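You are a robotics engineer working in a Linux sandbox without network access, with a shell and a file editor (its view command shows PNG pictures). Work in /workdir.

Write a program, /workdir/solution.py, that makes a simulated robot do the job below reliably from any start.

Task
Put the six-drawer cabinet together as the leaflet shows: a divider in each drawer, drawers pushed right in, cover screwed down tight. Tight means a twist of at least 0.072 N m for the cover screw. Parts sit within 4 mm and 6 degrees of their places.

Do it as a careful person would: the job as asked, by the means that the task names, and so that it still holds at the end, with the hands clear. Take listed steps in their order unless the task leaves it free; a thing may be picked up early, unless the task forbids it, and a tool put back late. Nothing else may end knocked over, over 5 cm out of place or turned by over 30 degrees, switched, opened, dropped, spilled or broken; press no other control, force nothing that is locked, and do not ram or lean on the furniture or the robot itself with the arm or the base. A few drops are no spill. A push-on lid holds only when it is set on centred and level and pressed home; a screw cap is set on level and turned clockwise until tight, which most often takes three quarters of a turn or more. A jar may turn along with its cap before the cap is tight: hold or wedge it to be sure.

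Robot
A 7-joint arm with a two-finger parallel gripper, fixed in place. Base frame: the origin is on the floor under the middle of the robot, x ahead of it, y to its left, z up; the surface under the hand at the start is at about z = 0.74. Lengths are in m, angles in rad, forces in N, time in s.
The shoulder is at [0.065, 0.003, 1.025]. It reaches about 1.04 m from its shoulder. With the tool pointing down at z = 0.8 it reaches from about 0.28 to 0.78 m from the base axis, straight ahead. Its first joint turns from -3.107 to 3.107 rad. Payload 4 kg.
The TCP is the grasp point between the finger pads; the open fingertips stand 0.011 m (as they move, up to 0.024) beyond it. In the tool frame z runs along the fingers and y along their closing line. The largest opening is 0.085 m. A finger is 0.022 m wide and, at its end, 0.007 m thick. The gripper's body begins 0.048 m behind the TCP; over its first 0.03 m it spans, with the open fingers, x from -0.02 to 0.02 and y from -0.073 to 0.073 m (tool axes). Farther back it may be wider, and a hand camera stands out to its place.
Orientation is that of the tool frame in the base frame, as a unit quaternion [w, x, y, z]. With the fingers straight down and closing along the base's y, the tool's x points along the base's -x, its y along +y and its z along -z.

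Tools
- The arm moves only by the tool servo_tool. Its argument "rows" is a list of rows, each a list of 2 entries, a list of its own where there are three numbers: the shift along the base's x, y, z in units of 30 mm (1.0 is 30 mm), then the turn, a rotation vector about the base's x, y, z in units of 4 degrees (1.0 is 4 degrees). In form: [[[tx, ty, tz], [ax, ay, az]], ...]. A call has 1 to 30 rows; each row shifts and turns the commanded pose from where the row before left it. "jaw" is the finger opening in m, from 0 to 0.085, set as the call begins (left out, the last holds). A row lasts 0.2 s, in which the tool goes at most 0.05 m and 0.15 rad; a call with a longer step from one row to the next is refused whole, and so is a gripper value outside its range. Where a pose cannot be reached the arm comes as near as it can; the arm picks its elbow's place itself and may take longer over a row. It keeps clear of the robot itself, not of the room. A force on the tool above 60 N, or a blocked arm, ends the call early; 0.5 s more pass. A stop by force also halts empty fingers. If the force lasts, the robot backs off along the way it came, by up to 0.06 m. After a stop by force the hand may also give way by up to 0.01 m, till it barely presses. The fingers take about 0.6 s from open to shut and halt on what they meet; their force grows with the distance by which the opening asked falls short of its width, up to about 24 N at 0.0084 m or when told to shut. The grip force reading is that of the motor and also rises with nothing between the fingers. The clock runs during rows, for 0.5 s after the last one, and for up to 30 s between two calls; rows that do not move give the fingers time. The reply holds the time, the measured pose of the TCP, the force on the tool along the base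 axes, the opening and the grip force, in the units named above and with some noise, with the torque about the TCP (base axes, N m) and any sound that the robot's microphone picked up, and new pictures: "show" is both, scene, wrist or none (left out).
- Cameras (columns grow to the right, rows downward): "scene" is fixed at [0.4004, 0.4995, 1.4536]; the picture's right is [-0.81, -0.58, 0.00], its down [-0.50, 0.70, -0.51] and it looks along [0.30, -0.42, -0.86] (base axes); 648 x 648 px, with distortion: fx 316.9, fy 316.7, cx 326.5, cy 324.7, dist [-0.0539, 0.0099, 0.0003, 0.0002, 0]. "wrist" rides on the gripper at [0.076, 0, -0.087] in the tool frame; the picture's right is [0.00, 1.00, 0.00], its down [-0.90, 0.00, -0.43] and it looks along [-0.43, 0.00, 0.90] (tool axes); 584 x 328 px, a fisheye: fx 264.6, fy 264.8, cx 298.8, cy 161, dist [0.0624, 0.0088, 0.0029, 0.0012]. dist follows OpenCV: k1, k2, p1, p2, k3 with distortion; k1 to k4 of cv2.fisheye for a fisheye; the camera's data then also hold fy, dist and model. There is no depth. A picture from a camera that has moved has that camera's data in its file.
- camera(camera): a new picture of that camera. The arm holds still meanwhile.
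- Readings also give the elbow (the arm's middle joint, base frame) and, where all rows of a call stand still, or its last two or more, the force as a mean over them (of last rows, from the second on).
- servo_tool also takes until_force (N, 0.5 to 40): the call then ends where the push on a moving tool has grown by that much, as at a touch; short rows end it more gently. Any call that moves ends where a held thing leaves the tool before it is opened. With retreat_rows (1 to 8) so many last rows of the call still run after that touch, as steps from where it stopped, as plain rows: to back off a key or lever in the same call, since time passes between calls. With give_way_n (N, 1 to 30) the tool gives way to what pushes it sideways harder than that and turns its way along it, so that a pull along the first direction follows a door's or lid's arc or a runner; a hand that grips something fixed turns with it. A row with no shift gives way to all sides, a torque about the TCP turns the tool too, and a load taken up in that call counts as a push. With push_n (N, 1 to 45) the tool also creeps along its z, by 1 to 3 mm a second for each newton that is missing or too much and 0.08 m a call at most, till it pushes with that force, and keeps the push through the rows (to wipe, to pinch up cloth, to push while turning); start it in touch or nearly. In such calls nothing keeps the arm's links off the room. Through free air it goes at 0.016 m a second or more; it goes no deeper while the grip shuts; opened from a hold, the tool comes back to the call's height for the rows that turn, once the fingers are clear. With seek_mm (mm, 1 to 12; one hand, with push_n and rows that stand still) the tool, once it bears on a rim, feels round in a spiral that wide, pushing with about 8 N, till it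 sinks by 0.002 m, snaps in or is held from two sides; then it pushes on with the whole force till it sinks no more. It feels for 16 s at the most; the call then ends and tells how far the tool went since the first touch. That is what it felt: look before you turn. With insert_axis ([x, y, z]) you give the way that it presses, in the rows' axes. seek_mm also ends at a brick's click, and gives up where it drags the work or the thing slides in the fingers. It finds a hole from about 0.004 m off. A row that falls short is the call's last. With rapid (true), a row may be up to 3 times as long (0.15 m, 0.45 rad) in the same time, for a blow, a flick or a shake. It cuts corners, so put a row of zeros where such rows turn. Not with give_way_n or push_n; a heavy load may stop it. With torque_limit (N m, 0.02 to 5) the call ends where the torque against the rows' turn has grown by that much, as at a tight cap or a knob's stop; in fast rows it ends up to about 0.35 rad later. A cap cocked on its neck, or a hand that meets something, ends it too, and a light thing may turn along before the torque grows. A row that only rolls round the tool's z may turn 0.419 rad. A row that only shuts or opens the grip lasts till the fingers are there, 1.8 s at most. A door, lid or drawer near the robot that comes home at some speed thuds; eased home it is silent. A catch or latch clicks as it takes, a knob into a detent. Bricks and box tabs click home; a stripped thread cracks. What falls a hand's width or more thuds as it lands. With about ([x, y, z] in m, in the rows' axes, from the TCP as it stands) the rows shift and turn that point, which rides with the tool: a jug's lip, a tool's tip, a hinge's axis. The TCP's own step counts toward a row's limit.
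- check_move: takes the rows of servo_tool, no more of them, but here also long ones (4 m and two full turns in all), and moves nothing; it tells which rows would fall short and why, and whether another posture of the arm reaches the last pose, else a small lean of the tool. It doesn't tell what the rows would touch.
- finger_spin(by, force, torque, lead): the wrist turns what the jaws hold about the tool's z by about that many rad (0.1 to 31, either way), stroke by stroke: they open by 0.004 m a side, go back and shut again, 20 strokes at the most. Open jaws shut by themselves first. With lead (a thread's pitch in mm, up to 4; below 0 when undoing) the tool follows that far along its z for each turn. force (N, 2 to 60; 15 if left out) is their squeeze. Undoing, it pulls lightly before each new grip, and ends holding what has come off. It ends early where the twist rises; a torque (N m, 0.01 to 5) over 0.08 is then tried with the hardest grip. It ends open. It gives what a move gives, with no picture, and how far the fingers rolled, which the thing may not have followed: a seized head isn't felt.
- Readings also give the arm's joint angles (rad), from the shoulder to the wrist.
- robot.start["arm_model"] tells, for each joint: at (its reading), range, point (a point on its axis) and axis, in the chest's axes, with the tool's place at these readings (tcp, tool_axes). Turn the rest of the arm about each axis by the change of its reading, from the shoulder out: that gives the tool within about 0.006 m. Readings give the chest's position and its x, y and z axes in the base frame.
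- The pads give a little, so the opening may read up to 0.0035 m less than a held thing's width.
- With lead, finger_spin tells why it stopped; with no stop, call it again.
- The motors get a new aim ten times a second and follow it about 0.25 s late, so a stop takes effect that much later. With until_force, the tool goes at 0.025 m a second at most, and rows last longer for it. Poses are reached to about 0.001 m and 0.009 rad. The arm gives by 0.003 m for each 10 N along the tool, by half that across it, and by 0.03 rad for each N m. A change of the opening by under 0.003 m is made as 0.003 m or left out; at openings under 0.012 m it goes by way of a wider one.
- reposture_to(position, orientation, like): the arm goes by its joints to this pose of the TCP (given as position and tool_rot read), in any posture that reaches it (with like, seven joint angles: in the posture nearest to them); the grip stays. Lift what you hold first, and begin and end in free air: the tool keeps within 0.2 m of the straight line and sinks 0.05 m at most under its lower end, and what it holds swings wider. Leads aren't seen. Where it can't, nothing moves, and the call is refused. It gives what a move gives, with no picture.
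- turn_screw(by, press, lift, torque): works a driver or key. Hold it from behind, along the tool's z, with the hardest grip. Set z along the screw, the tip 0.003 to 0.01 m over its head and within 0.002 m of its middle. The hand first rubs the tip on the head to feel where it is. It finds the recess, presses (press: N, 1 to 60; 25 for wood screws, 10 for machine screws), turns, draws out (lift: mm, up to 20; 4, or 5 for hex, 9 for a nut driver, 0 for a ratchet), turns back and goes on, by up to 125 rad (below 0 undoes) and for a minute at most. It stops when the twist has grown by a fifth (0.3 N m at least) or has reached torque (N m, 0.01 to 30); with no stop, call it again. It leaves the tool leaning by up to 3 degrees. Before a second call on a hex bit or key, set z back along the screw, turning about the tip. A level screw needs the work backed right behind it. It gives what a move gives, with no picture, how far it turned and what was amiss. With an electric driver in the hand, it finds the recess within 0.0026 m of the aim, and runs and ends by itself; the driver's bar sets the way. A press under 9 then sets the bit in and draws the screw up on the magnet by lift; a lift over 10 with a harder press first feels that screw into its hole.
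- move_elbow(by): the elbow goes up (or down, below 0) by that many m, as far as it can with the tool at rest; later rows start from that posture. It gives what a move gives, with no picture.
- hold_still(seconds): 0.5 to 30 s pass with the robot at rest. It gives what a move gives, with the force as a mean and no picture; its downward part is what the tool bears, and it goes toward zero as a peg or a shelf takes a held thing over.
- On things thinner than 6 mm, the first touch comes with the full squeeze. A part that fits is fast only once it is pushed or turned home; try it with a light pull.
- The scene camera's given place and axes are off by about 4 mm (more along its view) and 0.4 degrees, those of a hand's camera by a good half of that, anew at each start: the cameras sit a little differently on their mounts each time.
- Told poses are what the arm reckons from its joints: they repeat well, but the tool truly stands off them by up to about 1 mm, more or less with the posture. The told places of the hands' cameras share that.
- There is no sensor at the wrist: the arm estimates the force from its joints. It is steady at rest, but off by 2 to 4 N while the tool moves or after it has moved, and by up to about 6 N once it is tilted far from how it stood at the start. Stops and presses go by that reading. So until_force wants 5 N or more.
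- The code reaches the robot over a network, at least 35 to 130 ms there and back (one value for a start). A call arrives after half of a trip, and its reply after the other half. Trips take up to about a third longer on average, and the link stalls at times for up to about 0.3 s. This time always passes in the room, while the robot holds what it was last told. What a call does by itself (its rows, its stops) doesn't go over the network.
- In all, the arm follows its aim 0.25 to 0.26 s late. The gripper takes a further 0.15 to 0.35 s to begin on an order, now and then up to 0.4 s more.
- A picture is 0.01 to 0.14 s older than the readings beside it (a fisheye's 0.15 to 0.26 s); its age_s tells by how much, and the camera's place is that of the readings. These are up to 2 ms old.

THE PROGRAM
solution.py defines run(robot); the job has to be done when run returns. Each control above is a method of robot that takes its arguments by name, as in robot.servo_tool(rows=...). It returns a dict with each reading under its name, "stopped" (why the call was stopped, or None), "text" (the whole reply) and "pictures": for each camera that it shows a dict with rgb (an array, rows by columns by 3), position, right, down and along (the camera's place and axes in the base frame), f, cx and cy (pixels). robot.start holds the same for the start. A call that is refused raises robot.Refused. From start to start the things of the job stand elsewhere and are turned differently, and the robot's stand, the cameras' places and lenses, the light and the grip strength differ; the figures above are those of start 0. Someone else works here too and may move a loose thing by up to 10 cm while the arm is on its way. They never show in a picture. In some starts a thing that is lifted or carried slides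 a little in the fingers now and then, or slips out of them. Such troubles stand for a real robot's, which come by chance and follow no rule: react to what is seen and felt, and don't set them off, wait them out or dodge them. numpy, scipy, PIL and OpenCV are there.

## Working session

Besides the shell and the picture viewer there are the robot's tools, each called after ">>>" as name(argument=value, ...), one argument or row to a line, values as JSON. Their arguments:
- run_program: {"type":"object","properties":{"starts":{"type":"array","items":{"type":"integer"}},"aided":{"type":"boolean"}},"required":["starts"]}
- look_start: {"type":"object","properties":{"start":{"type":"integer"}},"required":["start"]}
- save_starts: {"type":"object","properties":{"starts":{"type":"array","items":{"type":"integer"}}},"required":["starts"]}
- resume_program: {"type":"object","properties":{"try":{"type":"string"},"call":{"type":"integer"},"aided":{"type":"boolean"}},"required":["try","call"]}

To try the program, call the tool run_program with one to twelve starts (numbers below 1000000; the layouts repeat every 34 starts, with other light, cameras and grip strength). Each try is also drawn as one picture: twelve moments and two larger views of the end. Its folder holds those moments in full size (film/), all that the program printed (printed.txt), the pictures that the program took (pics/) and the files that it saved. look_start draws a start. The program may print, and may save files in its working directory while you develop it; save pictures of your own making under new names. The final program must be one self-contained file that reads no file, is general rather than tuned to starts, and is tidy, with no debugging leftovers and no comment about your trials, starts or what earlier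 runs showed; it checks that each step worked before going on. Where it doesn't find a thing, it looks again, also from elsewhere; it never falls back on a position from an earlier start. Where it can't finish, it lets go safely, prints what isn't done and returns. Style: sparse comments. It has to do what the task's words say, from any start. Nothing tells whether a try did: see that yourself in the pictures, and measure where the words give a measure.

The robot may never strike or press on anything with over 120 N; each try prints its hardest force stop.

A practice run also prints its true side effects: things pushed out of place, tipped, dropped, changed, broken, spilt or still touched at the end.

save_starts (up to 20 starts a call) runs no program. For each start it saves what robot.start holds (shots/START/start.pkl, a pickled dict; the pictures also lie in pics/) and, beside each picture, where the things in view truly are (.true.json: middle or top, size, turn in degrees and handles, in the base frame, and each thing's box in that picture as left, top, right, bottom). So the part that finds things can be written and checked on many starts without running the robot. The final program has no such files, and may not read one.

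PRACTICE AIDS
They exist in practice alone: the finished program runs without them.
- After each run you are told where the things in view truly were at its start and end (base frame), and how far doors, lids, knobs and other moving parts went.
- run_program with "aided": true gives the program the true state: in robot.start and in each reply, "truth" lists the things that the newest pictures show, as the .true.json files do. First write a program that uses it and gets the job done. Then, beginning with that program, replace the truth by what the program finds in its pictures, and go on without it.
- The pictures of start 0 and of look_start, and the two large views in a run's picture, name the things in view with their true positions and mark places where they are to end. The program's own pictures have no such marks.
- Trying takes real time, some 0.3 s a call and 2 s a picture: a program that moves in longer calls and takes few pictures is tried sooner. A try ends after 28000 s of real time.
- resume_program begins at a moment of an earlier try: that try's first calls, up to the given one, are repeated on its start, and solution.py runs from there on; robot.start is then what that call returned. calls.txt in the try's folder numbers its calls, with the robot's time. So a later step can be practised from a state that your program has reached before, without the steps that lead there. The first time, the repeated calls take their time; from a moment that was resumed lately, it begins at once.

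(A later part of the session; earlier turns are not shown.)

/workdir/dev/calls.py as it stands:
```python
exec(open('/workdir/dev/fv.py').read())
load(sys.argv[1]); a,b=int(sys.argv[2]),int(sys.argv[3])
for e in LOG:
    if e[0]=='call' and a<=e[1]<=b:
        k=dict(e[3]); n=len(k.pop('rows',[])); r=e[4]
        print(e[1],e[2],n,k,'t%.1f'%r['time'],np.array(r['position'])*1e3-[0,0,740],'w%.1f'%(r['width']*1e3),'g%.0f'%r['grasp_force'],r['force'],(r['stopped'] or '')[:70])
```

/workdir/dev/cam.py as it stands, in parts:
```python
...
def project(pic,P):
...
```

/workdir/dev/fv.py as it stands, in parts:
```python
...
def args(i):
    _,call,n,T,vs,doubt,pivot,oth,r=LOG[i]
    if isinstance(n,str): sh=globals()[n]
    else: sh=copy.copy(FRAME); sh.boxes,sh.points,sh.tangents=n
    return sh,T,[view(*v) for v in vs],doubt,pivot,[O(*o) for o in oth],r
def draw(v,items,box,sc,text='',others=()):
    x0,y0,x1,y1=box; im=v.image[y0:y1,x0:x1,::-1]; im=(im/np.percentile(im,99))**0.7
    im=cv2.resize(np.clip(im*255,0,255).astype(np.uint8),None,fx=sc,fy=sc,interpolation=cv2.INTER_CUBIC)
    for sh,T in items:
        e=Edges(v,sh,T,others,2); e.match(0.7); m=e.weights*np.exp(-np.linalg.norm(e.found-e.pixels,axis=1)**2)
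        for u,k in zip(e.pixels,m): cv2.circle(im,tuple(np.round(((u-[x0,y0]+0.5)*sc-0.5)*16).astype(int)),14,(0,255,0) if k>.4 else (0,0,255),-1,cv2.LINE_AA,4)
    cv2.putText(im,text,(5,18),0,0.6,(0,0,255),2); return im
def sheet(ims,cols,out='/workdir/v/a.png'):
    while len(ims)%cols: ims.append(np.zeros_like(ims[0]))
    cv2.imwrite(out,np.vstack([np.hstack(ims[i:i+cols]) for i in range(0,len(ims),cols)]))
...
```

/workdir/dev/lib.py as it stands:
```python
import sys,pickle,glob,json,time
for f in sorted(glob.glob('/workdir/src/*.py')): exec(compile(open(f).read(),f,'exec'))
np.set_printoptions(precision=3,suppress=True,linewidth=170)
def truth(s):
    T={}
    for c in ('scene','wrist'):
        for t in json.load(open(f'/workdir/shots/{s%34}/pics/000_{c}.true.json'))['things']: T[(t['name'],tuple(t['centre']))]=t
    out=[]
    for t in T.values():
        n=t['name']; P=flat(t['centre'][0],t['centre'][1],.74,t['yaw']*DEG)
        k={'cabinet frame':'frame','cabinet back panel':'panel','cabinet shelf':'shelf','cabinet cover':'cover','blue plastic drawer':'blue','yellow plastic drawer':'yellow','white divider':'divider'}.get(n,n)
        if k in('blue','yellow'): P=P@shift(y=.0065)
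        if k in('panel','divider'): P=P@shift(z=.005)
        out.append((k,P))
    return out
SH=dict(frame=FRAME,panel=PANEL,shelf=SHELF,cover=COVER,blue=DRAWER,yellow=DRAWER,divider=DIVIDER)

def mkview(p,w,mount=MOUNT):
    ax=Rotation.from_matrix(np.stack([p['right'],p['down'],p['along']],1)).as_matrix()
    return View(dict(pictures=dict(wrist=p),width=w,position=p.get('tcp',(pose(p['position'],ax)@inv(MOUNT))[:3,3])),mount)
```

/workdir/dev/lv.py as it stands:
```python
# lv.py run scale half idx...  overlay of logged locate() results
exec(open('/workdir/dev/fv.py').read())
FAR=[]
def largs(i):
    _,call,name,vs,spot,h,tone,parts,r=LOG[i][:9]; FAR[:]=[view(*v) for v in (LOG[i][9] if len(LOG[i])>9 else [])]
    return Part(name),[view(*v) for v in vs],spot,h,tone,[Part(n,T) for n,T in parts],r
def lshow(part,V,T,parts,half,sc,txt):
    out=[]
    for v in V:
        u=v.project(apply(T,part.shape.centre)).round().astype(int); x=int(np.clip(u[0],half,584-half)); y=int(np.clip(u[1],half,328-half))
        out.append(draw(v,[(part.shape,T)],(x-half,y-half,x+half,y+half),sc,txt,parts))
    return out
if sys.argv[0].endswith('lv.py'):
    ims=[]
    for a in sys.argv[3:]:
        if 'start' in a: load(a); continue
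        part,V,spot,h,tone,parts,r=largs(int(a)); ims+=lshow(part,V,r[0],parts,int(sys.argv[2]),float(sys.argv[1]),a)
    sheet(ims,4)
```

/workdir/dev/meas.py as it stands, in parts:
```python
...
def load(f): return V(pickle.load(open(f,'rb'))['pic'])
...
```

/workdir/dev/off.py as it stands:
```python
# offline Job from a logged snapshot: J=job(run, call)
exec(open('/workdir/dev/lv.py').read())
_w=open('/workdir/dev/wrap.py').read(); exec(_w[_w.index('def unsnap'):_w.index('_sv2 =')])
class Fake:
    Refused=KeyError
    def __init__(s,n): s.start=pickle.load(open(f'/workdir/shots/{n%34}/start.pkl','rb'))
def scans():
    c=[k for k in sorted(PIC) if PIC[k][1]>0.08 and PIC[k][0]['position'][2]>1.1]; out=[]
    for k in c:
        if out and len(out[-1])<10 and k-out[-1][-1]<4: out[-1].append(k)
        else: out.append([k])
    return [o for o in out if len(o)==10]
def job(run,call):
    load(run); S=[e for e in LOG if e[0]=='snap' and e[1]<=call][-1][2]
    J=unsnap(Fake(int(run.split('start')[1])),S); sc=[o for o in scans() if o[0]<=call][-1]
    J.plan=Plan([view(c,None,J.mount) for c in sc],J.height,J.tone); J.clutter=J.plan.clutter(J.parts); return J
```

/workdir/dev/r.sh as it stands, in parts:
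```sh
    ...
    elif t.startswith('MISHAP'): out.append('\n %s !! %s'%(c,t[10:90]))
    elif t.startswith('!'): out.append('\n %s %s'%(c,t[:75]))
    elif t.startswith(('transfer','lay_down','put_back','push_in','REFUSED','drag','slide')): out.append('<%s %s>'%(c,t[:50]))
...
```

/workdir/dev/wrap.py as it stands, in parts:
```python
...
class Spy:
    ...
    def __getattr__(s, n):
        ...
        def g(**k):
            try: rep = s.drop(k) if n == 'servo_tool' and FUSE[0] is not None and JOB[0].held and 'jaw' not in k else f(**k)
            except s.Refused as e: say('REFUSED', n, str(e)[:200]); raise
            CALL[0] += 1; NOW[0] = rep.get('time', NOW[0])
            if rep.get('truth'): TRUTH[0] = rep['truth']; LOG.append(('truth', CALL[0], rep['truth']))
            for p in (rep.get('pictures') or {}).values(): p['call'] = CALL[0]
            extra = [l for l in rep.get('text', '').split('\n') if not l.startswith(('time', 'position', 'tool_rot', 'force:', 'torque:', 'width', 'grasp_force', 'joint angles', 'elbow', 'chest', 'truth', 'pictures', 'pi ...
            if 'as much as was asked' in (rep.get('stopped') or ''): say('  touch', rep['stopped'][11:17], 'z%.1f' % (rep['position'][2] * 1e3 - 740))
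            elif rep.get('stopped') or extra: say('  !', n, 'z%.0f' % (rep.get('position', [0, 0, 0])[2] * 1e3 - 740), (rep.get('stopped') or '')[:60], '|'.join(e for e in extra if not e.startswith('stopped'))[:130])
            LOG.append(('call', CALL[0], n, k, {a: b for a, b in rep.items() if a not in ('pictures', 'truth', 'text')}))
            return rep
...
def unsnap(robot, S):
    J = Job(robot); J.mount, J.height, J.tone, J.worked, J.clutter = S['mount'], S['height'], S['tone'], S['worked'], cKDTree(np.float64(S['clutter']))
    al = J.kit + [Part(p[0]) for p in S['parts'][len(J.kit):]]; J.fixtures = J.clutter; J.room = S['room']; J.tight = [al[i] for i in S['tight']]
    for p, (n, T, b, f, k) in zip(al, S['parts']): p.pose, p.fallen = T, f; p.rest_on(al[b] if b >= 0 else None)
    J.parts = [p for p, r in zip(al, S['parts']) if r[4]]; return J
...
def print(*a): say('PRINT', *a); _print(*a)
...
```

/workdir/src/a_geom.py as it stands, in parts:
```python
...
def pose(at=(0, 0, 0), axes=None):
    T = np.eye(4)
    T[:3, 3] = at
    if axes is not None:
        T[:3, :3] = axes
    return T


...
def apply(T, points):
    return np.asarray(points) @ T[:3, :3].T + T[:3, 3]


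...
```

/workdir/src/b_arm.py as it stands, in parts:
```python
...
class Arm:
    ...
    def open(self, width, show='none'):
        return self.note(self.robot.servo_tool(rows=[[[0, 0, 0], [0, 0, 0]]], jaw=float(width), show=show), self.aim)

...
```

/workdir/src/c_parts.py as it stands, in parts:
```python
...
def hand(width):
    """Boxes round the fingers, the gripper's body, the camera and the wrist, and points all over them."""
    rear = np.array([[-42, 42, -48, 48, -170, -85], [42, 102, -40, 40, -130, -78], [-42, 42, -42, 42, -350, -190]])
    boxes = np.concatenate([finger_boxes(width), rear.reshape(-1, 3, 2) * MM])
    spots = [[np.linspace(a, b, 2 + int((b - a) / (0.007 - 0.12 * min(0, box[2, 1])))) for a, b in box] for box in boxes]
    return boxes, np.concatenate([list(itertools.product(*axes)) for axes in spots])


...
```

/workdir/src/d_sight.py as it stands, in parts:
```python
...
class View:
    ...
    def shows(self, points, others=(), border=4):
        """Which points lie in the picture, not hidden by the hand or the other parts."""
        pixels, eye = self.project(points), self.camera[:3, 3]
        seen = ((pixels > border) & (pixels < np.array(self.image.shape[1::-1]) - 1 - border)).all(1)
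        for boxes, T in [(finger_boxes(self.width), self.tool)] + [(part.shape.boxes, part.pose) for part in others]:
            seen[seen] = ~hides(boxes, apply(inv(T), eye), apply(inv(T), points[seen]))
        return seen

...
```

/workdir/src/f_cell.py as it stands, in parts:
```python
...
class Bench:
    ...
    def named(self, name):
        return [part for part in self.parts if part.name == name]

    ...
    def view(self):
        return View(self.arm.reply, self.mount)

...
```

```bash
cd /workdir && dev/r.sh '041*' | cut -c1-600
```

```text
== 041_start21
[bac] [blu] <72 transfer blue drawer 0 w3 c0.09 (5, 195, 0)> [blu] 
 77 ! servo_tool z76 stopped in row 5: the held thing left the tool; the comman 
 77 !! take the blue drawer has slipped out 
 96 LOCATE 285 blue drawer at [505.8, 557.0, 756.1] up [-0.0, 0.0, 1.0] merit 0.73 <108 transfer blue drawer 0 w3 c0.15 (3, 255, 0)> [blu] [blu] T131:90 <157 transfer blue drawer 0 w52 c0.10 (0, 285, 0)> [blu] [blu] [div] [div] [div] [she] [yel] [yel] 
 277 ! servo_tool z78 stopped in row 5: the held thing left the tool; the comman 
 277 !! take the yellow drawer has slipped out 
 296 LOCATE 918 yellow drawer at [739.2, 287.7, 755.9] up [0.0, 0.0, 1.0] merit 0.73 [yel] <325 transfer yellow drawer 0 w3 c0.17 (6, 225, 1)> [yel] [yel] [div] [div] [div] 
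 388 !! insert the divider has slid in the fingers <388 put_back> T392:51 
 393 ! servo_tool z43 stopped in row 3: it sank and bears again, or is held from [div] [cov] [scr] taps1 h8.0 s14.4 h6.4 s14.4 h4.3 s14.4 h4.3 s11.3 h3.3 s6.99 h2.0 s2.04! ly0.71 ly0.63 ly0.7 ly0.84 <559 slide> 
 565 !! fetch the screw cannot be taken ly0.81 <594 transfer screw 0 w17 c0.83 (3, 195, 0)> [scr] ly0.85 
 602 !! take the screw is not taken ly0.81 <632 transfer screw 0 w17 c0.67 (2, 165, 1)> [scr] ly0.81 
 640 !! take the screw is not taken ly0.79 <669 transfer screw 0 w17 c0.83 (4, 165, 1)> [scr] ly0.84 
 676 ! servo_tool z31 stopped in row 1: the force on the tool passed its limit a 
 677 ! servo_tool z27  stops so far: 1, the hardest at 60 N 
 677 !! take the screw is not taken 
 678 ! servo_tool z66  stops so far: 1, the hardest at 60 N 
 679 ! servo_tool z286  stops so far: 1, the hardest at 60 N 
 680 ! servo_tool z286  stops so far: 1, the hardest at 60 N 
 681 ! servo_tool z285  stops so far: 1, the hardest at 60 N 
 682 ! servo_tool z284  stops so far: 1, the hardest at 60 N 
 683 ! servo_tool z284  stops so far: 1, the hardest at 60 N 
 684 ! servo_tool z287  stops so far: 1, the hardest at 60 N 
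 685 ! servo_tool z295  stops so far: 1, the hardest at 60 N 
 686 ! servo_tool z291  stops so far: 1, the hardest at 60 N 
 687 ! servo_tool z297  stops so far: 1, the hardest at 60 N 
 688 ! servo_tool z291  stops so far: 1, the hardest at 60 N 
 689 ! servo_tool z296  stops so far: 1, the hardest at 60 N 
 690 ! servo_tool z101  stops so far: 1, the hardest at 60 N 
 691 ! servo_tool z220  stops so far: 1, the hardest at 60 N 
 692 ! servo_tool z105  stops so far: 1, the hardest at 60 N 
 693 ! servo_tool z288  stops so far: 1, the hardest at 60 N 
 694 ! servo_tool z287  stops so far: 1, the hardest at 60 N 
 695 ! servo_tool z286  stops so far: 1, the hardest at 60 N 
 696 ! servo_tool z286  stops so far: 1, the hardest at 60 N 
 697 ! servo_tool z286  stops so far: 1, the hardest at 60 N 
 698 ! servo_tool z288  stops so far: 1, the hardest at 60 N 
 699 ! servo_tool z296  stops so far: 1, the hardest at 60 N 
 700 ! servo_tool z291  stops so far: 1, the hardest at 60 N 
 701 ! servo_tool z296  stops so far: 1, the hardest at 60 N 
 702 ! servo_tool z291  stops so far: 1, the hardest at 60 N 
 703 ! servo_tool z296  stops so far: 1, the hardest at 60 N 
 704 ! servo_tool z139  stops so far: 1, the hardest at 60 N 
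 705 ! servo_tool z154  stops so far: 1, the hardest at 60 N 
 706 ! servo_tool z121  stops so far: 1, the hardest at 60 N ly0.8 <706 transfer screw 0 w8 c0.46 (0, 165, 1)> [scr] 
 707 ! servo_tool z80  stops so far: 1, the hardest at 60 N ly0.88 
 708 ! servo_tool z55  stops so far: 1, the hardest at 60 N 
 709 ! servo_tool z32  stops so far: 1, the hardest at 60 N 
 710 ! servo_tool z28  stops so far: 1, the hardest at 60 N 
 711 ! servo_tool z28  stops so far: 1, the hardest at 60 N 
 712 ! servo_tool z28  stops so far: 1, the hardest at 60 N 
 713 ! servo_tool z28  stops so far: 1, the hardest at 60 N 
 714 ! servo_tool z28  stops so far: 1, the hardest at 60 N 
 715 ! servo_tool z28  stops so far: 1, the hardest at 60 N 
 716 ! servo_tool z28  stops so far: 1, the hardest at 60 N 
 717 ! servo_tool z27  stops so far: 1, the hardest at 60 N 
 718 ! servo_tool z28  stops so far: 1, the hardest at 60 N 
 719 ! servo_tool z29  stops so far: 1, the hardest at 60 N 
 719 !! take the screw is not taken 
 720 ! servo_tool z65  stops so far: 1, the hardest at 60 N 
 721 ! servo_tool z287  stops so far: 1, the hardest at 60 N 
 722 ! servo_tool z287  stops so far: 1, the hardest at 60 N 
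 723 ! servo_tool z286  stops so far: 1, the hardest at 60 N 
 724 ! servo_tool z286  stops so far: 1, the hardest at 60 N 
 725 ! servo_tool z285  stops so far: 1, the hardest at 60 N 
 726 ! servo_tool z288  stops so far: 1, the hardest at 60 N 
 727 ! servo_tool z295  stops so far: 1, the hardest at 60 N 
 728 ! servo_tool z290  stops so far: 1, the hardest at 60 N 
 729 ! servo_tool z296  stops so far: 1, the hardest at 60 N 
 730 ! servo_tool z291  stops so far: 1, the hardest at 60 N 
 731 ! servo_tool z295  stops so far: 1, the hardest at 60 N 
 732 ! servo_tool z100  stops so far: 1, the hardest at 60 N 
 733 ! servo_tool z220  stops so far: 1, the hardest at 60 N 
 734 ! servo_tool z104  stops so far: 1, the hardest at 60 N 
 735 ! servo_tool z285  stops so far: 1, the hardest at 60 N 
 736 ! servo_tool z288  stops so far: 1, the hardest at 60 N 
 737 ! reposture_to z287  stops so far: 1, the hardest at 60 N 
 738 ! servo_tool z286  stops so far: 1, the hardest at 60 N 
 739 ! servo_tool z285  stops so far: 1, the hardest at 60 N 
 740 ! servo_tool z285  stops so far: 1, the hardest at 60 N 
 741 ! servo_tool z284  stops so far: 1, the hardest at 60 N 
 742 ! servo_tool z287  stops so far: 1, the hardest at 60 N 
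 743 ! servo_tool z295  stops so far: 1, the hardest at 60 N 
 744 ! servo_tool z290  stops so far: 1, the hardest at 60 N 
 745 ! servo_tool z296  stops so far: 1, the hardest at 60 N 
 746 ! servo_tool z290  stops so far: 1, the hardest at 60 N 
 747 ! servo_tool z296  stops so far: 1, the hardest at 60 N 
 748 ! servo_tool z121  stops so far: 1, the hardest at 60 N 
 749 ! servo_tool z219  stops so far: 1, the hardest at 60 N 
 750 ! servo_tool z96  stops so far: 1, the hardest at 60 N ly0.81 <750 transfer screw 0 w17 c0.83 (4, 165, 0)> [scr] 
 751 ! servo_tool z79  stops so far: 1, the hardest at 60 N ly0.83 
 752 ! servo_tool z56  stops so far: 1, the hardest at 60 N 
 753 ! servo_tool z31  stops so far: 1, the hardest at 60 N 
 754 ! servo_tool z28  stops so far: 1, the hardest at 60 N 
 755 ! servo_tool z28  stops so far: 1, the hardest at 60 N 
 756 ! servo_tool z28  stops so far: 1, the hardest at 60 N 
 757 ! servo_tool z27  stops so far: 1, the hardest at 60 N 
 758 ! servo_tool z31  stops so far: 1, the hardest at 60 N 
 759 ! servo_tool z31  stops so far: 1, the hardest at 60 N 
 759 !! take the screw is not taken 
 760 ! servo_tool z65  stops so far: 1, the hardest at 60 N 
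 761 ! servo_tool z274  stops so far: 1, the hardest at 60 N 
 762 ! servo_tool z287  stops so far: 1, the hardest at 60 N 
 763 ! servo_tool z287  stops so far: 1, the hardest at 60 N 
 764 ! servo_tool z285  stops so far: 1, the hardest at 60 N 
 765 ! servo_tool z285  stops so far: 1, the hardest at 60 N 
 766 ! servo_tool z285  stops so far: 1, the hardest at 60 N 
 767 ! servo_tool z288  stops so far: 1, the hardest at 60 N 
 768 ! servo_tool z295  stops so far: 1, the hardest at 60 N 
 769 ! servo_tool z291  stops so far: 1, the hardest at 60 N 
 770 ! servo_tool z297  stops so far: 1, the hardest at 60 N 
 771 ! servo_tool z291  stops so far: 1, the hardest at 60 N 
 772 ! servo_tool z296  stops so far: 1, the hardest at 60 N 
 773 ! servo_tool z100  stops so far: 1, the hardest at 60 N 
 774 ! servo_tool z220  stops so far: 1, the hardest at 60 N 
 775 ! servo_tool z105  stops so far: 1, the hardest at 60 N 
 776 ! servo_tool z288  stops so far: 1, the hardest at 60 N 
 777 ! servo_tool z288  stops so far: 1, the hardest at 60 N 
 778 ! servo_tool z286  stops so far: 1, the hardest at 60 N 
 779 ! servo_tool z286  stops so far: 1, the hardest at 60 N 
 780 ! servo_tool z285  stops so far: 1, the hardest at 60 N 
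 781 ! servo_tool z288  stops so far: 1, the hardest at 60 N 
 782 ! servo_tool z296  stops so far: 1, the hardest at 60 N 
 783 ! servo_tool z291  stops so far: 1, the hardest at 60 N 
 784 ! servo_tool z296  stops so far: 1, the hardest at 60 N 
 785 ! servo_tool z291  stops so far: 1, the hardest at 60 N 
 786 ! servo_tool z295  stops so far: 1, the hardest at 60 N 
 787 ! servo_tool z140  stops so far: 1, the hardest at 60 N 
 788 ! servo_tool z155  stops so far: 1, the hardest at 60 N 
 789 ! servo_tool z121  stops so far: 1, the hardest at 60 N ly0.81 <789 transfer screw 0 w17 c0.55 (2, 165, 1)> [scr] 
 790 ! servo_tool z221  stops so far: 1, the hardest at 60 N 
 791 ! servo_tool z79  stops so far: 1, the hardest at 60 N ly0.86 
 792 ! servo_tool z56  stops so far: 1, the hardest at 60 N 
 793 ! servo_tool z32  stops so far: 1, the hardest at 60 N 
 794 ! servo_tool z29  stops so far: 1, the hardest at 60 N 
 795 ! servo_tool z29  stops so far: 1, the hardest at 60 N 
 796 ! servo_tool z29  stops so far: 1, the hardest at 60 N 
 797 ! servo_tool z28  stops so far: 1, the hardest at 60 N 
 798 ! servo_tool z26  stops so far: 1, the hardest at 60 N 
 799 ! servo_tool z26  stops so far: 1, the hardest at 60 N 
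 800 ! servo_tool z26  stops so far: 1, the hardest at 60 N 
 800 !! take the screw is not taken 
 801 ! servo_tool z64  stops so far: 1, the hardest at 60 N 
 802 ! servo_tool z287  stops so far: 1, the hardest at 60 N 
 803 ! servo_tool z287  stops so far: 1, the hardest at 60 N 
 804 ! servo_tool z285  stops so far: 1, the hardest at 60 N 
 805 ! servo_tool z286  stops so far: 1, the hardest at 60 N 
 806 ! servo_tool z285  stops so far: 1, the hardest at 60 N 
 807 ! servo_tool z287  stops so far: 1, the hardest at 60 N 
 808 ! servo_tool z295  stops so far: 1, the hardest at 60 N 
 809 ! servo_tool z291  stops so far: 1, the hardest at 60 N 
 810 ! servo_tool z297  stops so far: 1, the hardest at 60 N 
 811 ! servo_tool z291  stops so far: 1, the hardest at 60 N 
 812 ! servo_tool z296  stops so far: 1, the hardest at 60 N 
 813 ! servo_tool z100  stops so far: 1, the hardest at 60 N 
 814 ! servo_tool z220  stops so far: 1, the hardest at 60 N 
 815 ! servo_tool z104  stops so far: 1, the hardest at 60 N 
 816 ! servo_tool z287  stops so far: 1, the hardest at 60 N 
 817 ! servo_tool z287  stops so far: 1, the hardest at 60 N 
 818 ! servo_tool z286  stops so far: 1, the hardest at 60 N 
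 819 ! servo_tool z286  stops so far: 1, the hardest at 60 N 
 820 ! servo_tool z285  stops so far: 1, the hardest at 60 N 
 821 ! servo_tool z288  stops so far: 1, the hardest at 60 N 
 822 ! servo_tool z296  stops so far: 1, the hardest at 60 N 
 823 ! servo_tool z291  stops so far: 1, the hardest at 60 N 
 824 ! servo_tool z296  stops so far: 1, the hardest at 60 N 
 825 ! servo_tool z291  stops so far: 1, the hardest at 60 N 
 826 ! servo_tool z295  stops so far: 1, the hardest at 60 N 
 827 ! servo_tool z71  stops so far: 1, the hardest at 60 N 
 828 ! servo_tool z96  stops so far: 1, the hardest at 60 N ly0.64 
 829 ! servo_tool z220  stops so far: 1, the hardest at 60 N 
 830 ! servo_tool z70  stops so far: 1, the hardest at 60 N 
 831 ! servo_tool z219  stops so far: 1, the hardest at 60 N 
 832 ! servo_tool z71  stops so far: 1, the hardest at 60 N ly0.63 
 833 ! servo_tool z220  stops so far: 1, the hardest at 60 N 
 834 ! servo_tool z122  stops so far: 1, the hardest at 60 N 
 835 ! servo_tool z220  stops so far: 1, the hardest at 60 N 
 836 ! servo_tool z97  stops so far: 1, the hardest at 60 N ly0.78 <836 transfer screw 0 w17 c0.68 (2, 135, 1)> [scr] 
 837 ! servo_tool z220  stops so far: 1, the hardest at 60 N 
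 838 ! servo_tool z64  stops so far: 1, the hardest at 60 N ly0.87 
 838 !! take the screw has come to lie awkwardly 
 839 ! servo_tool z93  stops so far: 1, the hardest at 60 N 
 840 ! servo_tool z101  stops so far: 1, the hardest at 60 N 
 841 ! servo_tool z220  stops so far: 1, the hardest at 60 N 
 842 ! servo_tool z104  stops so far: 1, the hardest at 60 N 
 843 ! servo_tool z288  stops so far: 1, the hardest at 60 N 
 844 ! reposture_to z287  stops so far: 1, the hardest at 60 N 
 845 ! servo_tool z287  stops so far: 1, the hardest at 60 N 
 846 ! servo_tool z285  stops so far: 1, the hardest at 60 N 
 847 ! servo_tool z285  stops so far: 1, the hardest at 60 N 
 848 ! servo_tool z285  stops so far: 1, the hardest at 60 N 
 849 ! servo_tool z288  stops so far: 1, the hardest at 60 N 
 850 ! servo_tool z296  stops so far: 1, the hardest at 60 N 
 851 ! servo_tool z291  stops so far: 1, the hardest at 60 N 
 852 ! servo_tool z296  stops so far: 1, the hardest at 60 N 
 853 ! servo_tool z291  stops so far: 1, the hardest at 60 N 
 854 ! servo_tool z295  stops so far: 1, the hardest at 60 N 
 855 ! servo_tool z121  stops so far: 1, the hardest at 60 N 
 856 ! servo_tool z220  stops so far: 1, the hardest at 60 N 
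 857 ! servo_tool z60  stops so far: 1, the hardest at 60 N ly0.5 
 858 ! servo_tool z220  stops so far: 1, the hardest at 60 N 
 859 ! servo_tool z60  stops so far: 1, the hardest at 60 N 
 860 ! servo_tool z220  stops so far: 1, the hardest at 60 N 
 861 ! servo_tool z72  stops so far: 1, the hardest at 60 N ly0.63 
 862 ! servo_tool z220  stops so far: 1, the hardest at 60 N 
 863 ! servo_tool z122  stops so far: 1, the hardest at 60 N 
 864 ! servo_tool z220  stops so far: 1, the hardest at 60 N 
 865 ! servo_tool z96  stops so far: 1, the hardest at 60 N ly0.8 <865 transfer screw 0 w8 c0.42 (0, 150, 1)> [scr] 
 866 ! servo_tool z220  stops so far: 1, the hardest at 60 N 
 867 ! servo_tool z74  stops so far: 1, the hardest at 60 N ly0.89 
 868 ! servo_tool z53  stops so far: 1, the hardest at 60 N 
 869 ! servo_tool z32  stops so far: 1, the hardest at 60 N 
 870 ! servo_tool z28  stops so far: 1, the hardest at 60 N 
 871 ! servo_tool z28  stops so far: 1, the hardest at 60 N 
 872 ! servo_tool z28  stops so far: 1, the hardest at 60 N 
 873 ! servo_tool z26  stops so far: 1, the hardest at 60 N 
 874 ! servo_tool z27  stops so far: 1, the hardest at 60 N 
 875 ! servo_tool z62  stops so far: 1, the hardest at 60 N 
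 876 ! servo_tool z77  stops so far: 1, the hardest at 60 N 
 877 ! servo_tool z37  stops so far: 1, the hardest at 60 N 
 878 ! servo_tool z27  stops so far: 1, the hardest at 60 N 
 879 ! servo_tool z27  stops so far: 1, the hardest at 60 N 
 880 ! servo_tool z73  stops so far: 1, the hardest at 60 N ly0.82 [scr] 
 881 ! servo_tool z220  stops so far: 1, the hardest at 60 N 
 882 ! servo_tool z46  stops so far: 1, the hardest at 60 N ly0.83 
 883 ! servo_tool z35  stops so far: 1, the hardest at 60 N 
 884 ! servo_tool z24  stops so far: 1, the hardest at 60 N 
 885 ! servo_tool z24  stops so far: 1, the hardest at 60 N 
 886 ! servo_tool z23  stops so far: 1, the hardest at 60 N 
 887 ! servo_tool z22  stops so far: 1, the hardest at 60 N 
 888 ! servo_tool z22  stops so far: 1, the hardest at 60 N 
 889 ! servo_tool z56  stops so far: 1, the hardest at 60 N 
 890 ! servo_tool z156  stops so far: 1, the hardest at 60 N 
 891 ! servo_tool z132  stops so far: 1, the hardest at 60 N 
 893 ! servo_tool z126  stops so far: 1, the hardest at 60 N 
 894 ! servo_tool z128  stops so far: 1, the hardest at 60 N 
 895 ! servo_tool z127  stops so far: 1, the hardest at 60 N 
 896 ! servo_tool z127  stops so far: 1, the hardest at 60 N 
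 897 ! servo_tool z127  stops so far: 1, the hardest at 60 N 
 898 ! servo_tool z127  stops so far: 1, the hardest at 60 N 
 899 ! servo_tool z127  stops so far: 1, the hardest at 60 N 
 900 ! servo_tool z128  stops so far: 1, the hardest at 60 N 
 901 ! servo_tool z128  stops so far: 1, the hardest at 60 N 
 902 ! servo_tool z128  stops so far: 1, the hardest at 60 N 
 903 ! servo_tool z119  stops so far: 1, the hardest at 60 N taps1 
 904 ! servo_tool z118  stops so far: 1, the hardest at 60 N 
 905 ! servo_tool z138  stops so far: 1, the hardest at 60 N 
 906 ! servo_tool z138  stops so far: 1, the hardest at 60 N 
 907 ! servo_tool z138  stops so far: 1, the hardest at 60 N h7.9 
 908 ! servo_tool z132  stops so far: 1, the hardest at 60 N 
 909 ! servo_tool z121  stops so far: 1, the hardest at 60 N 
 910 ! servo_tool z121  stops so far: 1, the hardest at 60 N 
 911 ! servo_tool z121  stops so far: 1, the hardest at 60 N 
 912 ! servo_tool z121  stops so far: 1, the hardest at 60 N 
 913 ! servo_tool z121  stops so far: 1, the hardest at 60 N 
 914 ! servo_tool z121  stops so far: 1, the hardest at 60 N 
 915 ! servo_tool z122  stops so far: 1, the hardest at 60 N 
 916 ! servo_tool z119  stops so far: 1, the hardest at 60 N s14.9! 
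 918 ! servo_tool z131  stops so far: 1, the hardest at 60 N 
 919 ! servo_tool z134  stops so far: 1, the hardest at 60 N 
 920 ! servo_tool z136  stops so far: 1, the hardest at 60 N 
 921 ! servo_tool z136  stops so far: 1, the hardest at 60 N h5.6 
 922 ! servo_tool z128  stops so far: 1, the hardest at 60 N 
 923 ! servo_tool z118  stops so far: 1, the hardest at 60 N 
 924 ! servo_tool z118  stops so far: 1, the hardest at 60 N 
 925 ! servo_tool z118  stops so far: 1, the hardest at 60 N 
 926 ! servo_tool z118  stops so far: 1, the hardest at 60 N 
 927 ! servo_tool z118  stops so far: 1, the hardest at 60 N 
 928 ! servo_tool z119  stops so far: 1, the hardest at 60 N 
 929 ! servo_tool z119  stops so far: 1, the hardest at 60 N 
 930 ! servo_tool z119  stops so far: 1, the hardest at 60 N 
 931 ! servo_tool z119  stops so far: 1, the hardest at 60 N 
 932 ! servo_tool z117  stops so far: 1, the hardest at 60 N s14.8! 
 934 ! servo_tool z132  stops so far: 1, the hardest at 60 N 
 935 ! servo_tool z134  stops so far: 1, the hardest at 60 N 
 936 ! servo_tool z135  stops so far: 1, the hardest at 60 N 
 937 ! servo_tool z136  stops so far: 1, the hardest at 60 N h3.9 
 938 ! servo_tool z128  stops so far: 1, the hardest at 60 N 
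 939 ! servo_tool z118  stops so far: 1, the hardest at 60 N 
 940 ! servo_tool z118  stops so far: 1, the hardest at 60 N 
 941 ! servo_tool z118  stops so far: 1, the hardest at 60 N 
 942 ! servo_tool z118  stops so far: 1, the hardest at 60 N 
 943 ! servo_tool z119  stops so far: 1, the hardest at 60 N 
 944 ! servo_tool z116  stops so far: 1, the hardest at 60 N s14.8! 
 946 ! servo_tool z132  stops so far: 1, the hardest at 60 N 
 947 ! servo_tool z135  stops so far: 1, the hardest at 60 N 
 948 ! servo_tool z136  stops so far: 1, the hardest at 60 N 
 949 ! servo_tool z136  stops so far: 1, the hardest at 60 N h3.2 
 950 ! servo_tool z128  stops so far: 1, the hardest at 60 N 
 951 ! servo_tool z118  stops so far: 1, the hardest at 60 N 
 952 ! servo_tool z118  stops so far: 1, the hardest at 60 N 
 953 ! servo_tool z119  stops so far: 1, the hardest at 60 N 
 954 ! servo_tool z119  stops so far: 1, the hardest at 60 N 
 955 ! servo_tool z119  stops so far: 1, the hardest at 60 N 
 956 ! servo_tool z119  stops so far: 1, the hardest at 60 N 
 957 ! servo_tool z119  stops so far: 1, the hardest at 60 N 
 958 ! servo_tool z116  stops so far: 1, the hardest at 60 N s6.99! 
 960 ! servo_tool z132  stops so far: 1, the hardest at 60 N 
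 961 ! servo_tool z137  stops so far: 1, the hardest at 60 N 
 962 ! servo_tool z138  stops so far: 1, the hardest at 60 N 
 963 ! servo_tool z138  stops so far: 1, the hardest at 60 N h3.2 
 964 ! servo_tool z129  stops so far: 1, the hardest at 60 N 
 965 ! servo_tool z119  stops so far: 1, the hardest at 60 N 
 966 ! servo_tool z119  stops so far: 1, the hardest at 60 N 
 967 ! servo_tool z119  stops so far: 1, the hardest at 60 N 
 968 ! servo_tool z119  stops so far: 1, the hardest at 60 N 
 969 ! servo_tool z119  stops so far: 1, the hardest at 60 N 
 970 ! servo_tool z119  stops so far: 1, the hardest at 60 N 
 971 ! servo_tool z118  stops so far: 1, the hardest at 60 N 
 972 ! servo_tool z118  stops so far: 1, the hardest at 60 N 
 973 ! servo_tool z117  stops so far: 1, the hardest at 60 N s6.99! 
 975 ! servo_tool z133  stops so far: 1, the hardest at 60 N 
 976 ! servo_tool z330  stops so far: 1, the hardest at 60 N 
  976  3236 PRINT The cabinet is assembled. 
  976  3236 cpu 382 MB 412
== 041_start55
[bac] 
 31 !! insert the back panel has slid in the fingers <31 put_back> [bac] [blu] <91 transfer blue drawer 0 w3 c0.09 (5, 195, 0)> [blu] 
 96 ! servo_tool z76 stopped in row 5: the held thing left the tool; the comman 
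 96 !! take the blue drawer has slipped out 
 115 LOCATE 350 blue drawer at [505.9, 557.1, 754.8] up [0.0, 0.01, 1.0] merit 0.77 <127 transfer blue drawer 0 w3 c0.15 (3, 255, 0)> [blu] [blu] <166 transfer blue drawer 0 w52 c0.10 (0, 285, 0)> [blu] [blu] 
 181 ! servo_tool z75 stopped in row 5: the held thing left the tool; the comman 
 181 !! take the blue drawer has slipped out 
 199 LOCATE 599 blue drawer at [645.8, 411.1, 755.5] up [-0.0, -0.0, 1.0] merit 0.67 [blu] [div] [div] [div] [she] [yel] <315 transfer yellow drawer 0 w3 c0.07 (6, 180, 0)> [yel] [yel] <351 transfer yellow drawer 0 w3 c0.17 (6, 225, 1)> [yel] 
 358 ! servo_tool z158 stopped in row 8: the held thing left the tool; the comma 
 358 !! set_down the yellow drawer has slipped out 
 377 LOCATE 1170 yellow drawer at [655.0, 488.1, 755.4] up [-0.0, -0.0, 1.0] merit 0.72 <389 transfer yellow drawer 0 w3 c0.09 (6, 195, 0)> [yel] [yel] T415:127 T422:126 T430:126 [div] [div] [div] [cov] [scr] 
 512 !! take the screw is not in its holder [scr] 
 530 !! take the screw is not in its holder [scr] 
 547 !! take the screw is not in its holder [scr] 
 564 !! take the screw is not in its holder [scr] 
 581 !! take the screw is not in its holder [scr] 
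 598 !! take the screw is not in its holder [scr] 
 615 !! take the screw is not in its holder [scr] 
 632 !! take the screw is not in its holder [scr] taps19 
 762 !! feel_in the screw does not go in <762 lay_down> T765:37 ly0.85 <795 transfer screw 0 w8 c0.24 (0, 180, 1)> [scr] ly0.84 ly0.84 [scr] ly0.85 taps1 hNone hNone 
 838 !! tighten the screw does not stand in its hole ly0.79 <868 transfer screw 0 w17 c0.54 (2, 165, 1)> [scr] ly0.83 ly0.79 <884 transfer screw 0 w17 c0.54 (1, 195, 0)> [scr] ly0.82 ly0.89 <898 transfer screw 0 w8 c0.24 (0, 195, 0)> [scr] ly0.9 ly0.89 
 910 !! screw_in the screw cannot be taken 
  911  2183 PRINT Not done: screwing the cover down and the steps after it; the screw cannot be taken. 
  911  2183 cpu 167 MB 421
```

```bash
cd /workdir && sed -i "s/'mean force', 'joints allow'))/'mean force', 'joints allow', 'force stops', 'stops so far'))/" dev/wrap.py && grep -o ".\{0,30\}stops so far" runs/041_start21/log.txt | head -1; python - <<'E'
import pickle
L=pickle.load(open('/workdir/runs/041_start21/log.pkl','rb'))
E
sed -i "s/    elif t.startswith('!'): out/    elif t.startswith('!') and 'stops so far' not in t[:40]: out/" dev/r.sh
awk '$1>=505 && $1<=512' runs/041_start55/log.txt | cut -c1-120; awk '$1>=626 && $1<=680' runs/041_start55/log.txt | cut -c1-120 | grep -v settle | head -50
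```

```text
the tool passed its limit at  stops so far
 505  1190    HELD 1591 COVER (0.0 -0.3 -0.0 | 0.0 -0.0 0.0) 0.96/156
 505  1190 release frame
 507  1193    fit 1597 whole90 (-0.1 0.4 -0.5 | 0.0 -0.0 -0.0) 0.93/232
 507  1193    fit 1598 FRAME (0.0 -0.0 0.0 | -0.0 0.0 0.0) 0.00/0
 507  1193    fit 1599 COVER (-0.0 -0.0 -0.0 | 0.0 0.0 -0.0) 0.93/232
 507  1193   =>  cover (-0.0 -0.0 86.0 | 0.0 0.0 -0.0)
 507  1193 screw_in cover 
 507  1193 find_screw
 510  1210    fit 1609 RACK (0.2 -0.2 0.5 | -0.0 0.0 0.0) 0.85/632
 510  1210    fit 1610 SCREW (-0.8 -0.4 -0.0 | 0.0 -0.0 -0.0) 0.34/82
 510  1210    fit 1611 SCREW (-1.3 0.2 -0.0 | -0.0 -0.0 0.0) 0.47/78
 510  1210 take screw w8 c0.00 None
 512  1219    fit 1617 RACK (0.1 0.3 -0.0 | -0.0 -0.0 -0.2) 0.85/240
 512  1219    fit 1618 RACK (-0.0 0.0 -0.0 | 0.0 -0.0 -0.0) 0.85/240
 512  1219    fit 1619 SCREW (0.3 -0.6 0.0 | 0.0 0.0 0.0) 0.28/29
 512  1219   MISHAP in take the screw is not in its holder
 512  1219 recover 
 627  1570 found frame 0.71(685,55,-115) rack 0.87(515,221,-92) stand 0.82(601,-185,86)
 627  1570 screw_in cover 
 627  1570 find_screw
 630  1586    fit 1996 RACK (-0.0 -0.7 -0.3 | -0.0 0.0 0.1) 0.86/628
 630  1586    fit 1997 SCREW (-0.8 -0.4 -0.0 | 0.0 -0.0 -0.0) 0.31/82
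 630  1586    fit 1998 SCREW (-1.5 1.0 -0.0 | -0.0 -0.0 0.0) 0.47/78
 630  1586 take screw w8 c0.00 None
 632  1595    fit 2004 RACK (-0.1 0.6 0.1 | -0.0 -0.0 -0.2) 0.84/233
 632  1595    fit 2005 RACK (-0.0 0.0 0.0 | 0.0 -0.0 -0.0) 0.84/233
 632  1595    fit 2006 SCREW (-0.8 0.3 0.0 | -0.0 -0.0 0.0) 0.30/28
 632  1595   MISHAP in take the screw is not in its holder
 632  1595 recover 
 644  1623 found frame 0.71(685,55,-115) rack 0.86(515,220,-92) stand 0.82(601,-185,86)
 644  1623 screw_in cover 
 644  1623 find_screw
 647  1640    fit 2051 RACK (0.1 -0.7 0.2 | -0.0 0.0 0.1) 0.85/633
 647  1640    fit 2052 SCREW (-0.8 -0.4 -0.0 | 0.0 -0.0 -0.0) 0.36/82
 647  1640    fit 2053 SCREW (0.8 1.2 0.0 | -0.0 0.0 -0.0) 0.47/78
 647  1640 take screw w8 c0.00 None
 649  1650    fit 2059 RACK (0.0 0.4 0.2 | -0.0 -0.0 -0.3) 0.86/222
 649  1650    fit 2060 RACK (-0.0 0.0 0.0 | 0.0 -0.0 -0.0) 0.86/222
 649  1650    fit 2061 SCREW (-0.3 0.9 -0.0 | -0.0 -0.0 0.0) 0.47/28
 651  1653    fit 2067 RACK (0.1 0.0 -0.1 | -0.0 0.0 0.1) 0.80/138
 651  1653    fit 2068 RACK (0.0 0.0 -0.0 | -0.0 -0.0 0.0) 0.80/138
 654  1656    fit 2076 SCREW (0.9 -0.1 0.1 | 0.1 0.3 -0.0) 0.53/24
 654  1656    fit 2077 SCREW (2.5 -0.5 0.0 | 0.3 0.1 -0.0) 0.54/26
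 655  1658 feel_in cover 
 656  1661    fit 2083 SCREW (1.2 0.5 0.1 | -0.4 0.3 0.0) 0.54/44
 656  1661    fit 2084 SCREW (1.4 0.5 0.0 | -0.4 -0.1 0.0) 0.53/44
 656  1661    fit 2085 whole90 (-1.2 0.4 -0.3 | 0.0 0.0 -0.2) 0.69/664
 656  1661    fit 2086 COVER (-0.9 0.2 -0.0 | -0.0 0.0 0.1) 0.70/328
 658  1665   touch row 10 z129.9
 659  1666    fit 2094 whole90 (-0.0 -1.3 -0.1 | 0.0 -0.0 0.2) 0.65/601
 659  1666    fit 2095 COVER (0.2 0.1 -0.0 | -0.0 0.0 -0.0) 0.68/267
 659  1666    fit 2096 SCREW (0.1 0.0 -0.0 | -0.1 -0.1 -0.0) 0.58/44
 663  1671   touch row 7: z129.9
 665  1674   touch row 7: z130.1
 670  1679   touch row 6: z130.0
 675  1684   touch row 8: z129.8
```

```bash
cd /workdir && cat > dev/sc.py <<'E'
# sc.py scale half run idx... [run idx...]  crops round logged fits (plain | overlay)
exec(open('/workdir/dev/fv.py').read())
sc,h=float(sys.argv[1]),int(sys.argv[2]); ims=[]
for a in sys.argv[3:]:
    if 'start' in a: load(a); continue
    sh,T,vs,_,pv,oth,r=args(int(a))
    for v in vs:
        u=np.rint(v.project(apply(r[0],sh.centre))).astype(int).clip(h,[584-h,328-h]); bx=(u[0]-h,u[1]-h,u[0]+h,u[1]+h)
        ims+=[draw(v,[],bx,sc,a),draw(v,[(sh,r[0])],bx,sc,'%.2f'%r[1],oth)]
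sheet(ims,int(1450/(2*h*sc))//2*2)
E
python dev/sc.py 3 40 041_start55 1610 1611 1619 2061 2076 2083 2096
```

```text
(no output)
```

View /workdir/v/a.png

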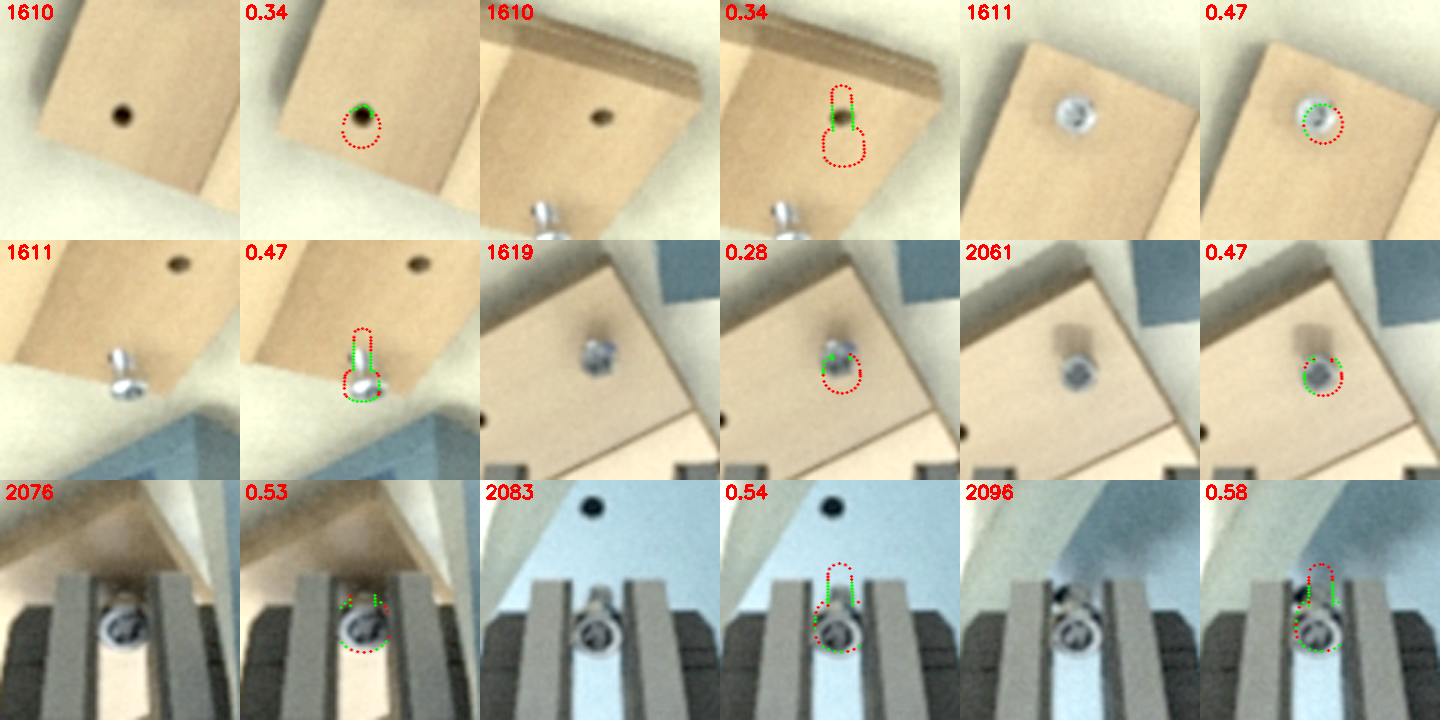

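```bash
cd /workdir && python dev/calls.py 041_start21 559 565 | cut -c1-150; python dev/calls.py 041_start21 595 603 | cut -c1-150;  python dev/calls.py 041_start21 670 677 | cut -c1-190; python - <<'E'
import pickle
L=pickle.load(open('/workdir/runs/041_start21/log.pkl','rb')); last=None
for e in L:
    if e[0]=='truth' and e[1]>540:
        s=[(t['centre'],round(t['yaw'])) for t in e[2] if 'screw' in t['name'] and 'driver' not in t['name'] and t['centre'][2]<0.8]
        if s and s!=last: print(e[1],s); last=s
E
python dev/fv.py 041_start21 2 4 210,150,390,310 c595 c597 c601 c633 c635 c639 c670 c672 c707 c709 c718 c751 c753 c758 c791 c793
```

```text
559 servo_tool 2 {'show': 'wrist', 'jaw': 0.05} t1636.6 [728.8 168.8 153. ] w50.3 g0 [0.2, -0.9, 1.5] 
560 servo_tool 20 {'show': 'wrist', 'jaw': 0.027} t1646.5 [688.6  64.  190.4] w27.4 g0 [2.1, 0.0, 0.1] 
561 servo_tool 13 {'show': 'none', 'until_force': 8} t1649.7 [688.1  63.3 135.4] w27.4 g0 [0.9, -1.1, 2.7] 
562 servo_tool 1 {'jaw': 0.0, 'show': 'none'} t1651.0 [688.1  63.2 135.3] w11.5 g35 [0.5, -1.0, 2.9] 
563 servo_tool 16 {'show': 'none', 'until_force': 25} t1654.8 [648.8  27.8 135.3] w11.5 g35 [7.9, 6.6, 0.3] 
564 servo_tool 1 {'jaw': 0.027, 'show': 'none'} t1656.4 [648.8  27.9 135.3] w26.6 g0 [0.9, 0.4, 0.4] 
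565 servo_tool 6 {'show': 'wrist'} t1658.1 [645.8  21.2 190.5] w26.6 g0 [1.2, -0.3, 0.0] 
595 servo_tool 30 {'show': 'none', 'jaw': np.float64(0.032)} t1767.0 [796.6 104.8 219.6] w31.8 g0 [0.6, 0.2, 1.9] 
596 servo_tool 9 {'show': 'wrist', 'jaw': np.float64(0.032)} t1769.4 [801.5 102.8  78.6] w31.8 g0 [1.5, 0.3, 1.0] 
597 servo_tool 4 {'show': 'none'} t1771.0 [806.3  99.5  55.2] w31.8 g0 [0.9, -1.1, 1.2] 
598 servo_tool 7 {'show': 'wrist', 'until_force': 8} t1773.0 [812.6  97.8  31.8] w31.8 g0 [0.8, -0.7, 0.9] 
599 servo_tool 1 {'show': 'none'} t1773.8 [813.7  98.5  28.7] w31.8 g0 [0.8, -0.7, 1.0] 
600 servo_tool 3 {'show': 'none', 'until_force': 8} t1774.9 [813.5  98.4  25.8] w31.8 g0 [0.8, -0.4, 1.5] 
601 servo_tool 1 {'jaw': 0.0, 'show': 'wrist'} t1776.3 [815.8  99.6  31.6] w0.0 g26 [0.7, 0.1, 7.5] 
602 servo_tool 1 {'jaw': 0.029, 'show': 'none'} t1777.9 [815.8  99.7  31.2] w28.9 g0 [0.5, -0.5, 1.5] 
603 servo_tool 5 {'show': 'none'} t1779.6 [803.4 100.4  63.8] w28.9 g0 [0.5, 0.0, 0.8] 
670 servo_tool 30 {'show': 'none', 'jaw': np.float64(0.032)} t2026.0 [793.3 102.8 220.3] w31.8 g0 [1.5, 0.0, 1.1] 
671 servo_tool 9 {'show': 'wrist', 'jaw': np.float64(0.032)} t2028.4 [802.6  99.8  78.7] w31.8 g0 [0.3, -0.5, 0.7] 
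672 servo_tool 2 {'show': 'none'} t2029.7 [808.7  97.4  54.5] w31.8 g0 [0.4, 0.0, 1.4] 
673 servo_tool 7 {'show': 'wrist', 'until_force': 8} t2031.7 [815.   95.8  32. ] w31.8 g0 [0.5, 0.0, 1.6] 
674 servo_tool 1 {'show': 'none'} t2032.5 [816.2  94.   28. ] w31.8 g0 [0.9, 0.3, 1.2] 
675 servo_tool 2 {'show': 'none', 'until_force': 8} t2033.5 [816.2  94.3  26.1] w31.8 g0 [0.9, 0.3, 1.8] 
676 servo_tool 1 {'jaw': 0.0, 'show': 'wrist'} t2034.5 [817.5  95.3  31.1] w0.0 g27 [1.0, 0.2, 4.8] stopped in row 1: the force on the tool passed its limit at 60 N (the 
677 servo_tool 1 {'jaw': 0.029, 'show': 'none'} t2035.3 [816.6  94.1  27.3] w29.6 g0 [1.1, -1.1, 1.0] Traceback (most recent call last):
  File "/workdir/dev/fv.py", line 34, in <module>
    if a[0]=='c': ims.append(draw(view(int(a[1:])),[],box,sc,a))
                                  ~~~~^^^^^^^^^^^^
  File "/workdir/dev/fv.py", line 9, in view
    p,w,d=PIC[call]; p=dict(p); f=sorted(glob.glob(d+'/pics/*_wrist.png'),key=lambda x:int(x.split('/')[-1].split('_')[0])); calls=sorted(PIC)
          ~~~^^^^^^
KeyError: 595
```

```bash
cd /workdir && cat > /tmp/t2.py <<'E'
exec(open('/workdir/dev/off.py').read())
load('041_start55'); S=[e for e in LOG if e[0]=='snap' and e[1]<=508][-1][2]; J=unsnap(Fake(21),S)
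rack=J.named('rack')[0]; head=apply(rack.pose,(0.018,0.127,0.022)); print(head)
for e in LOG:
    if e[0]=='call' and e[1]<512 and 'position' in e[4]:
        r=e[4]; w,x,y,z=r['tool_rot']; T=pose(r['position'],Rotation.from_quat([x,y,z,w]).as_matrix())
        B=hand(round(r['width'],3))[0]; p=apply(inv(T),head); d=np.linalg.norm(np.maximum(0,np.maximum(B[:,:,0]-p,p-B[:,:,1])),axis=1).min()
        if d<0.03: print(e[1],'%.1f'%(d*1e3),np.round(r['position'],3),r['width'])
ims=[]
for c in sorted(PIC):
    p=PIC[c][0]
    if c<512 and np.linalg.norm(np.array(p['position'])-head)<0.26:
        v=view(c,None,J.mount)
        if v.shows(head[None],border=22)[0]:
            u=np.rint(v.project(head)).astype(int); ims.append(draw(v,[],(u[0]-20,u[1]-20,u[0]+20,u[1]+20),3,str(c)))
            for q in (head+[0,0,.0017],head-[0,0,.009]): cv2.circle(ims[-1],tuple(np.int32((v.project(q)-u+20.5)*3)),2,(0,0,255),-1)
sheet(ims,12); print(len(ims))
E
python /tmp/t2.py
```

```text
[0.641 0.197 0.762]
477 24.4 [0.6   0.216 0.782] 0.018
478 30.0 [0.6   0.216 0.782] 0.0027
36
```

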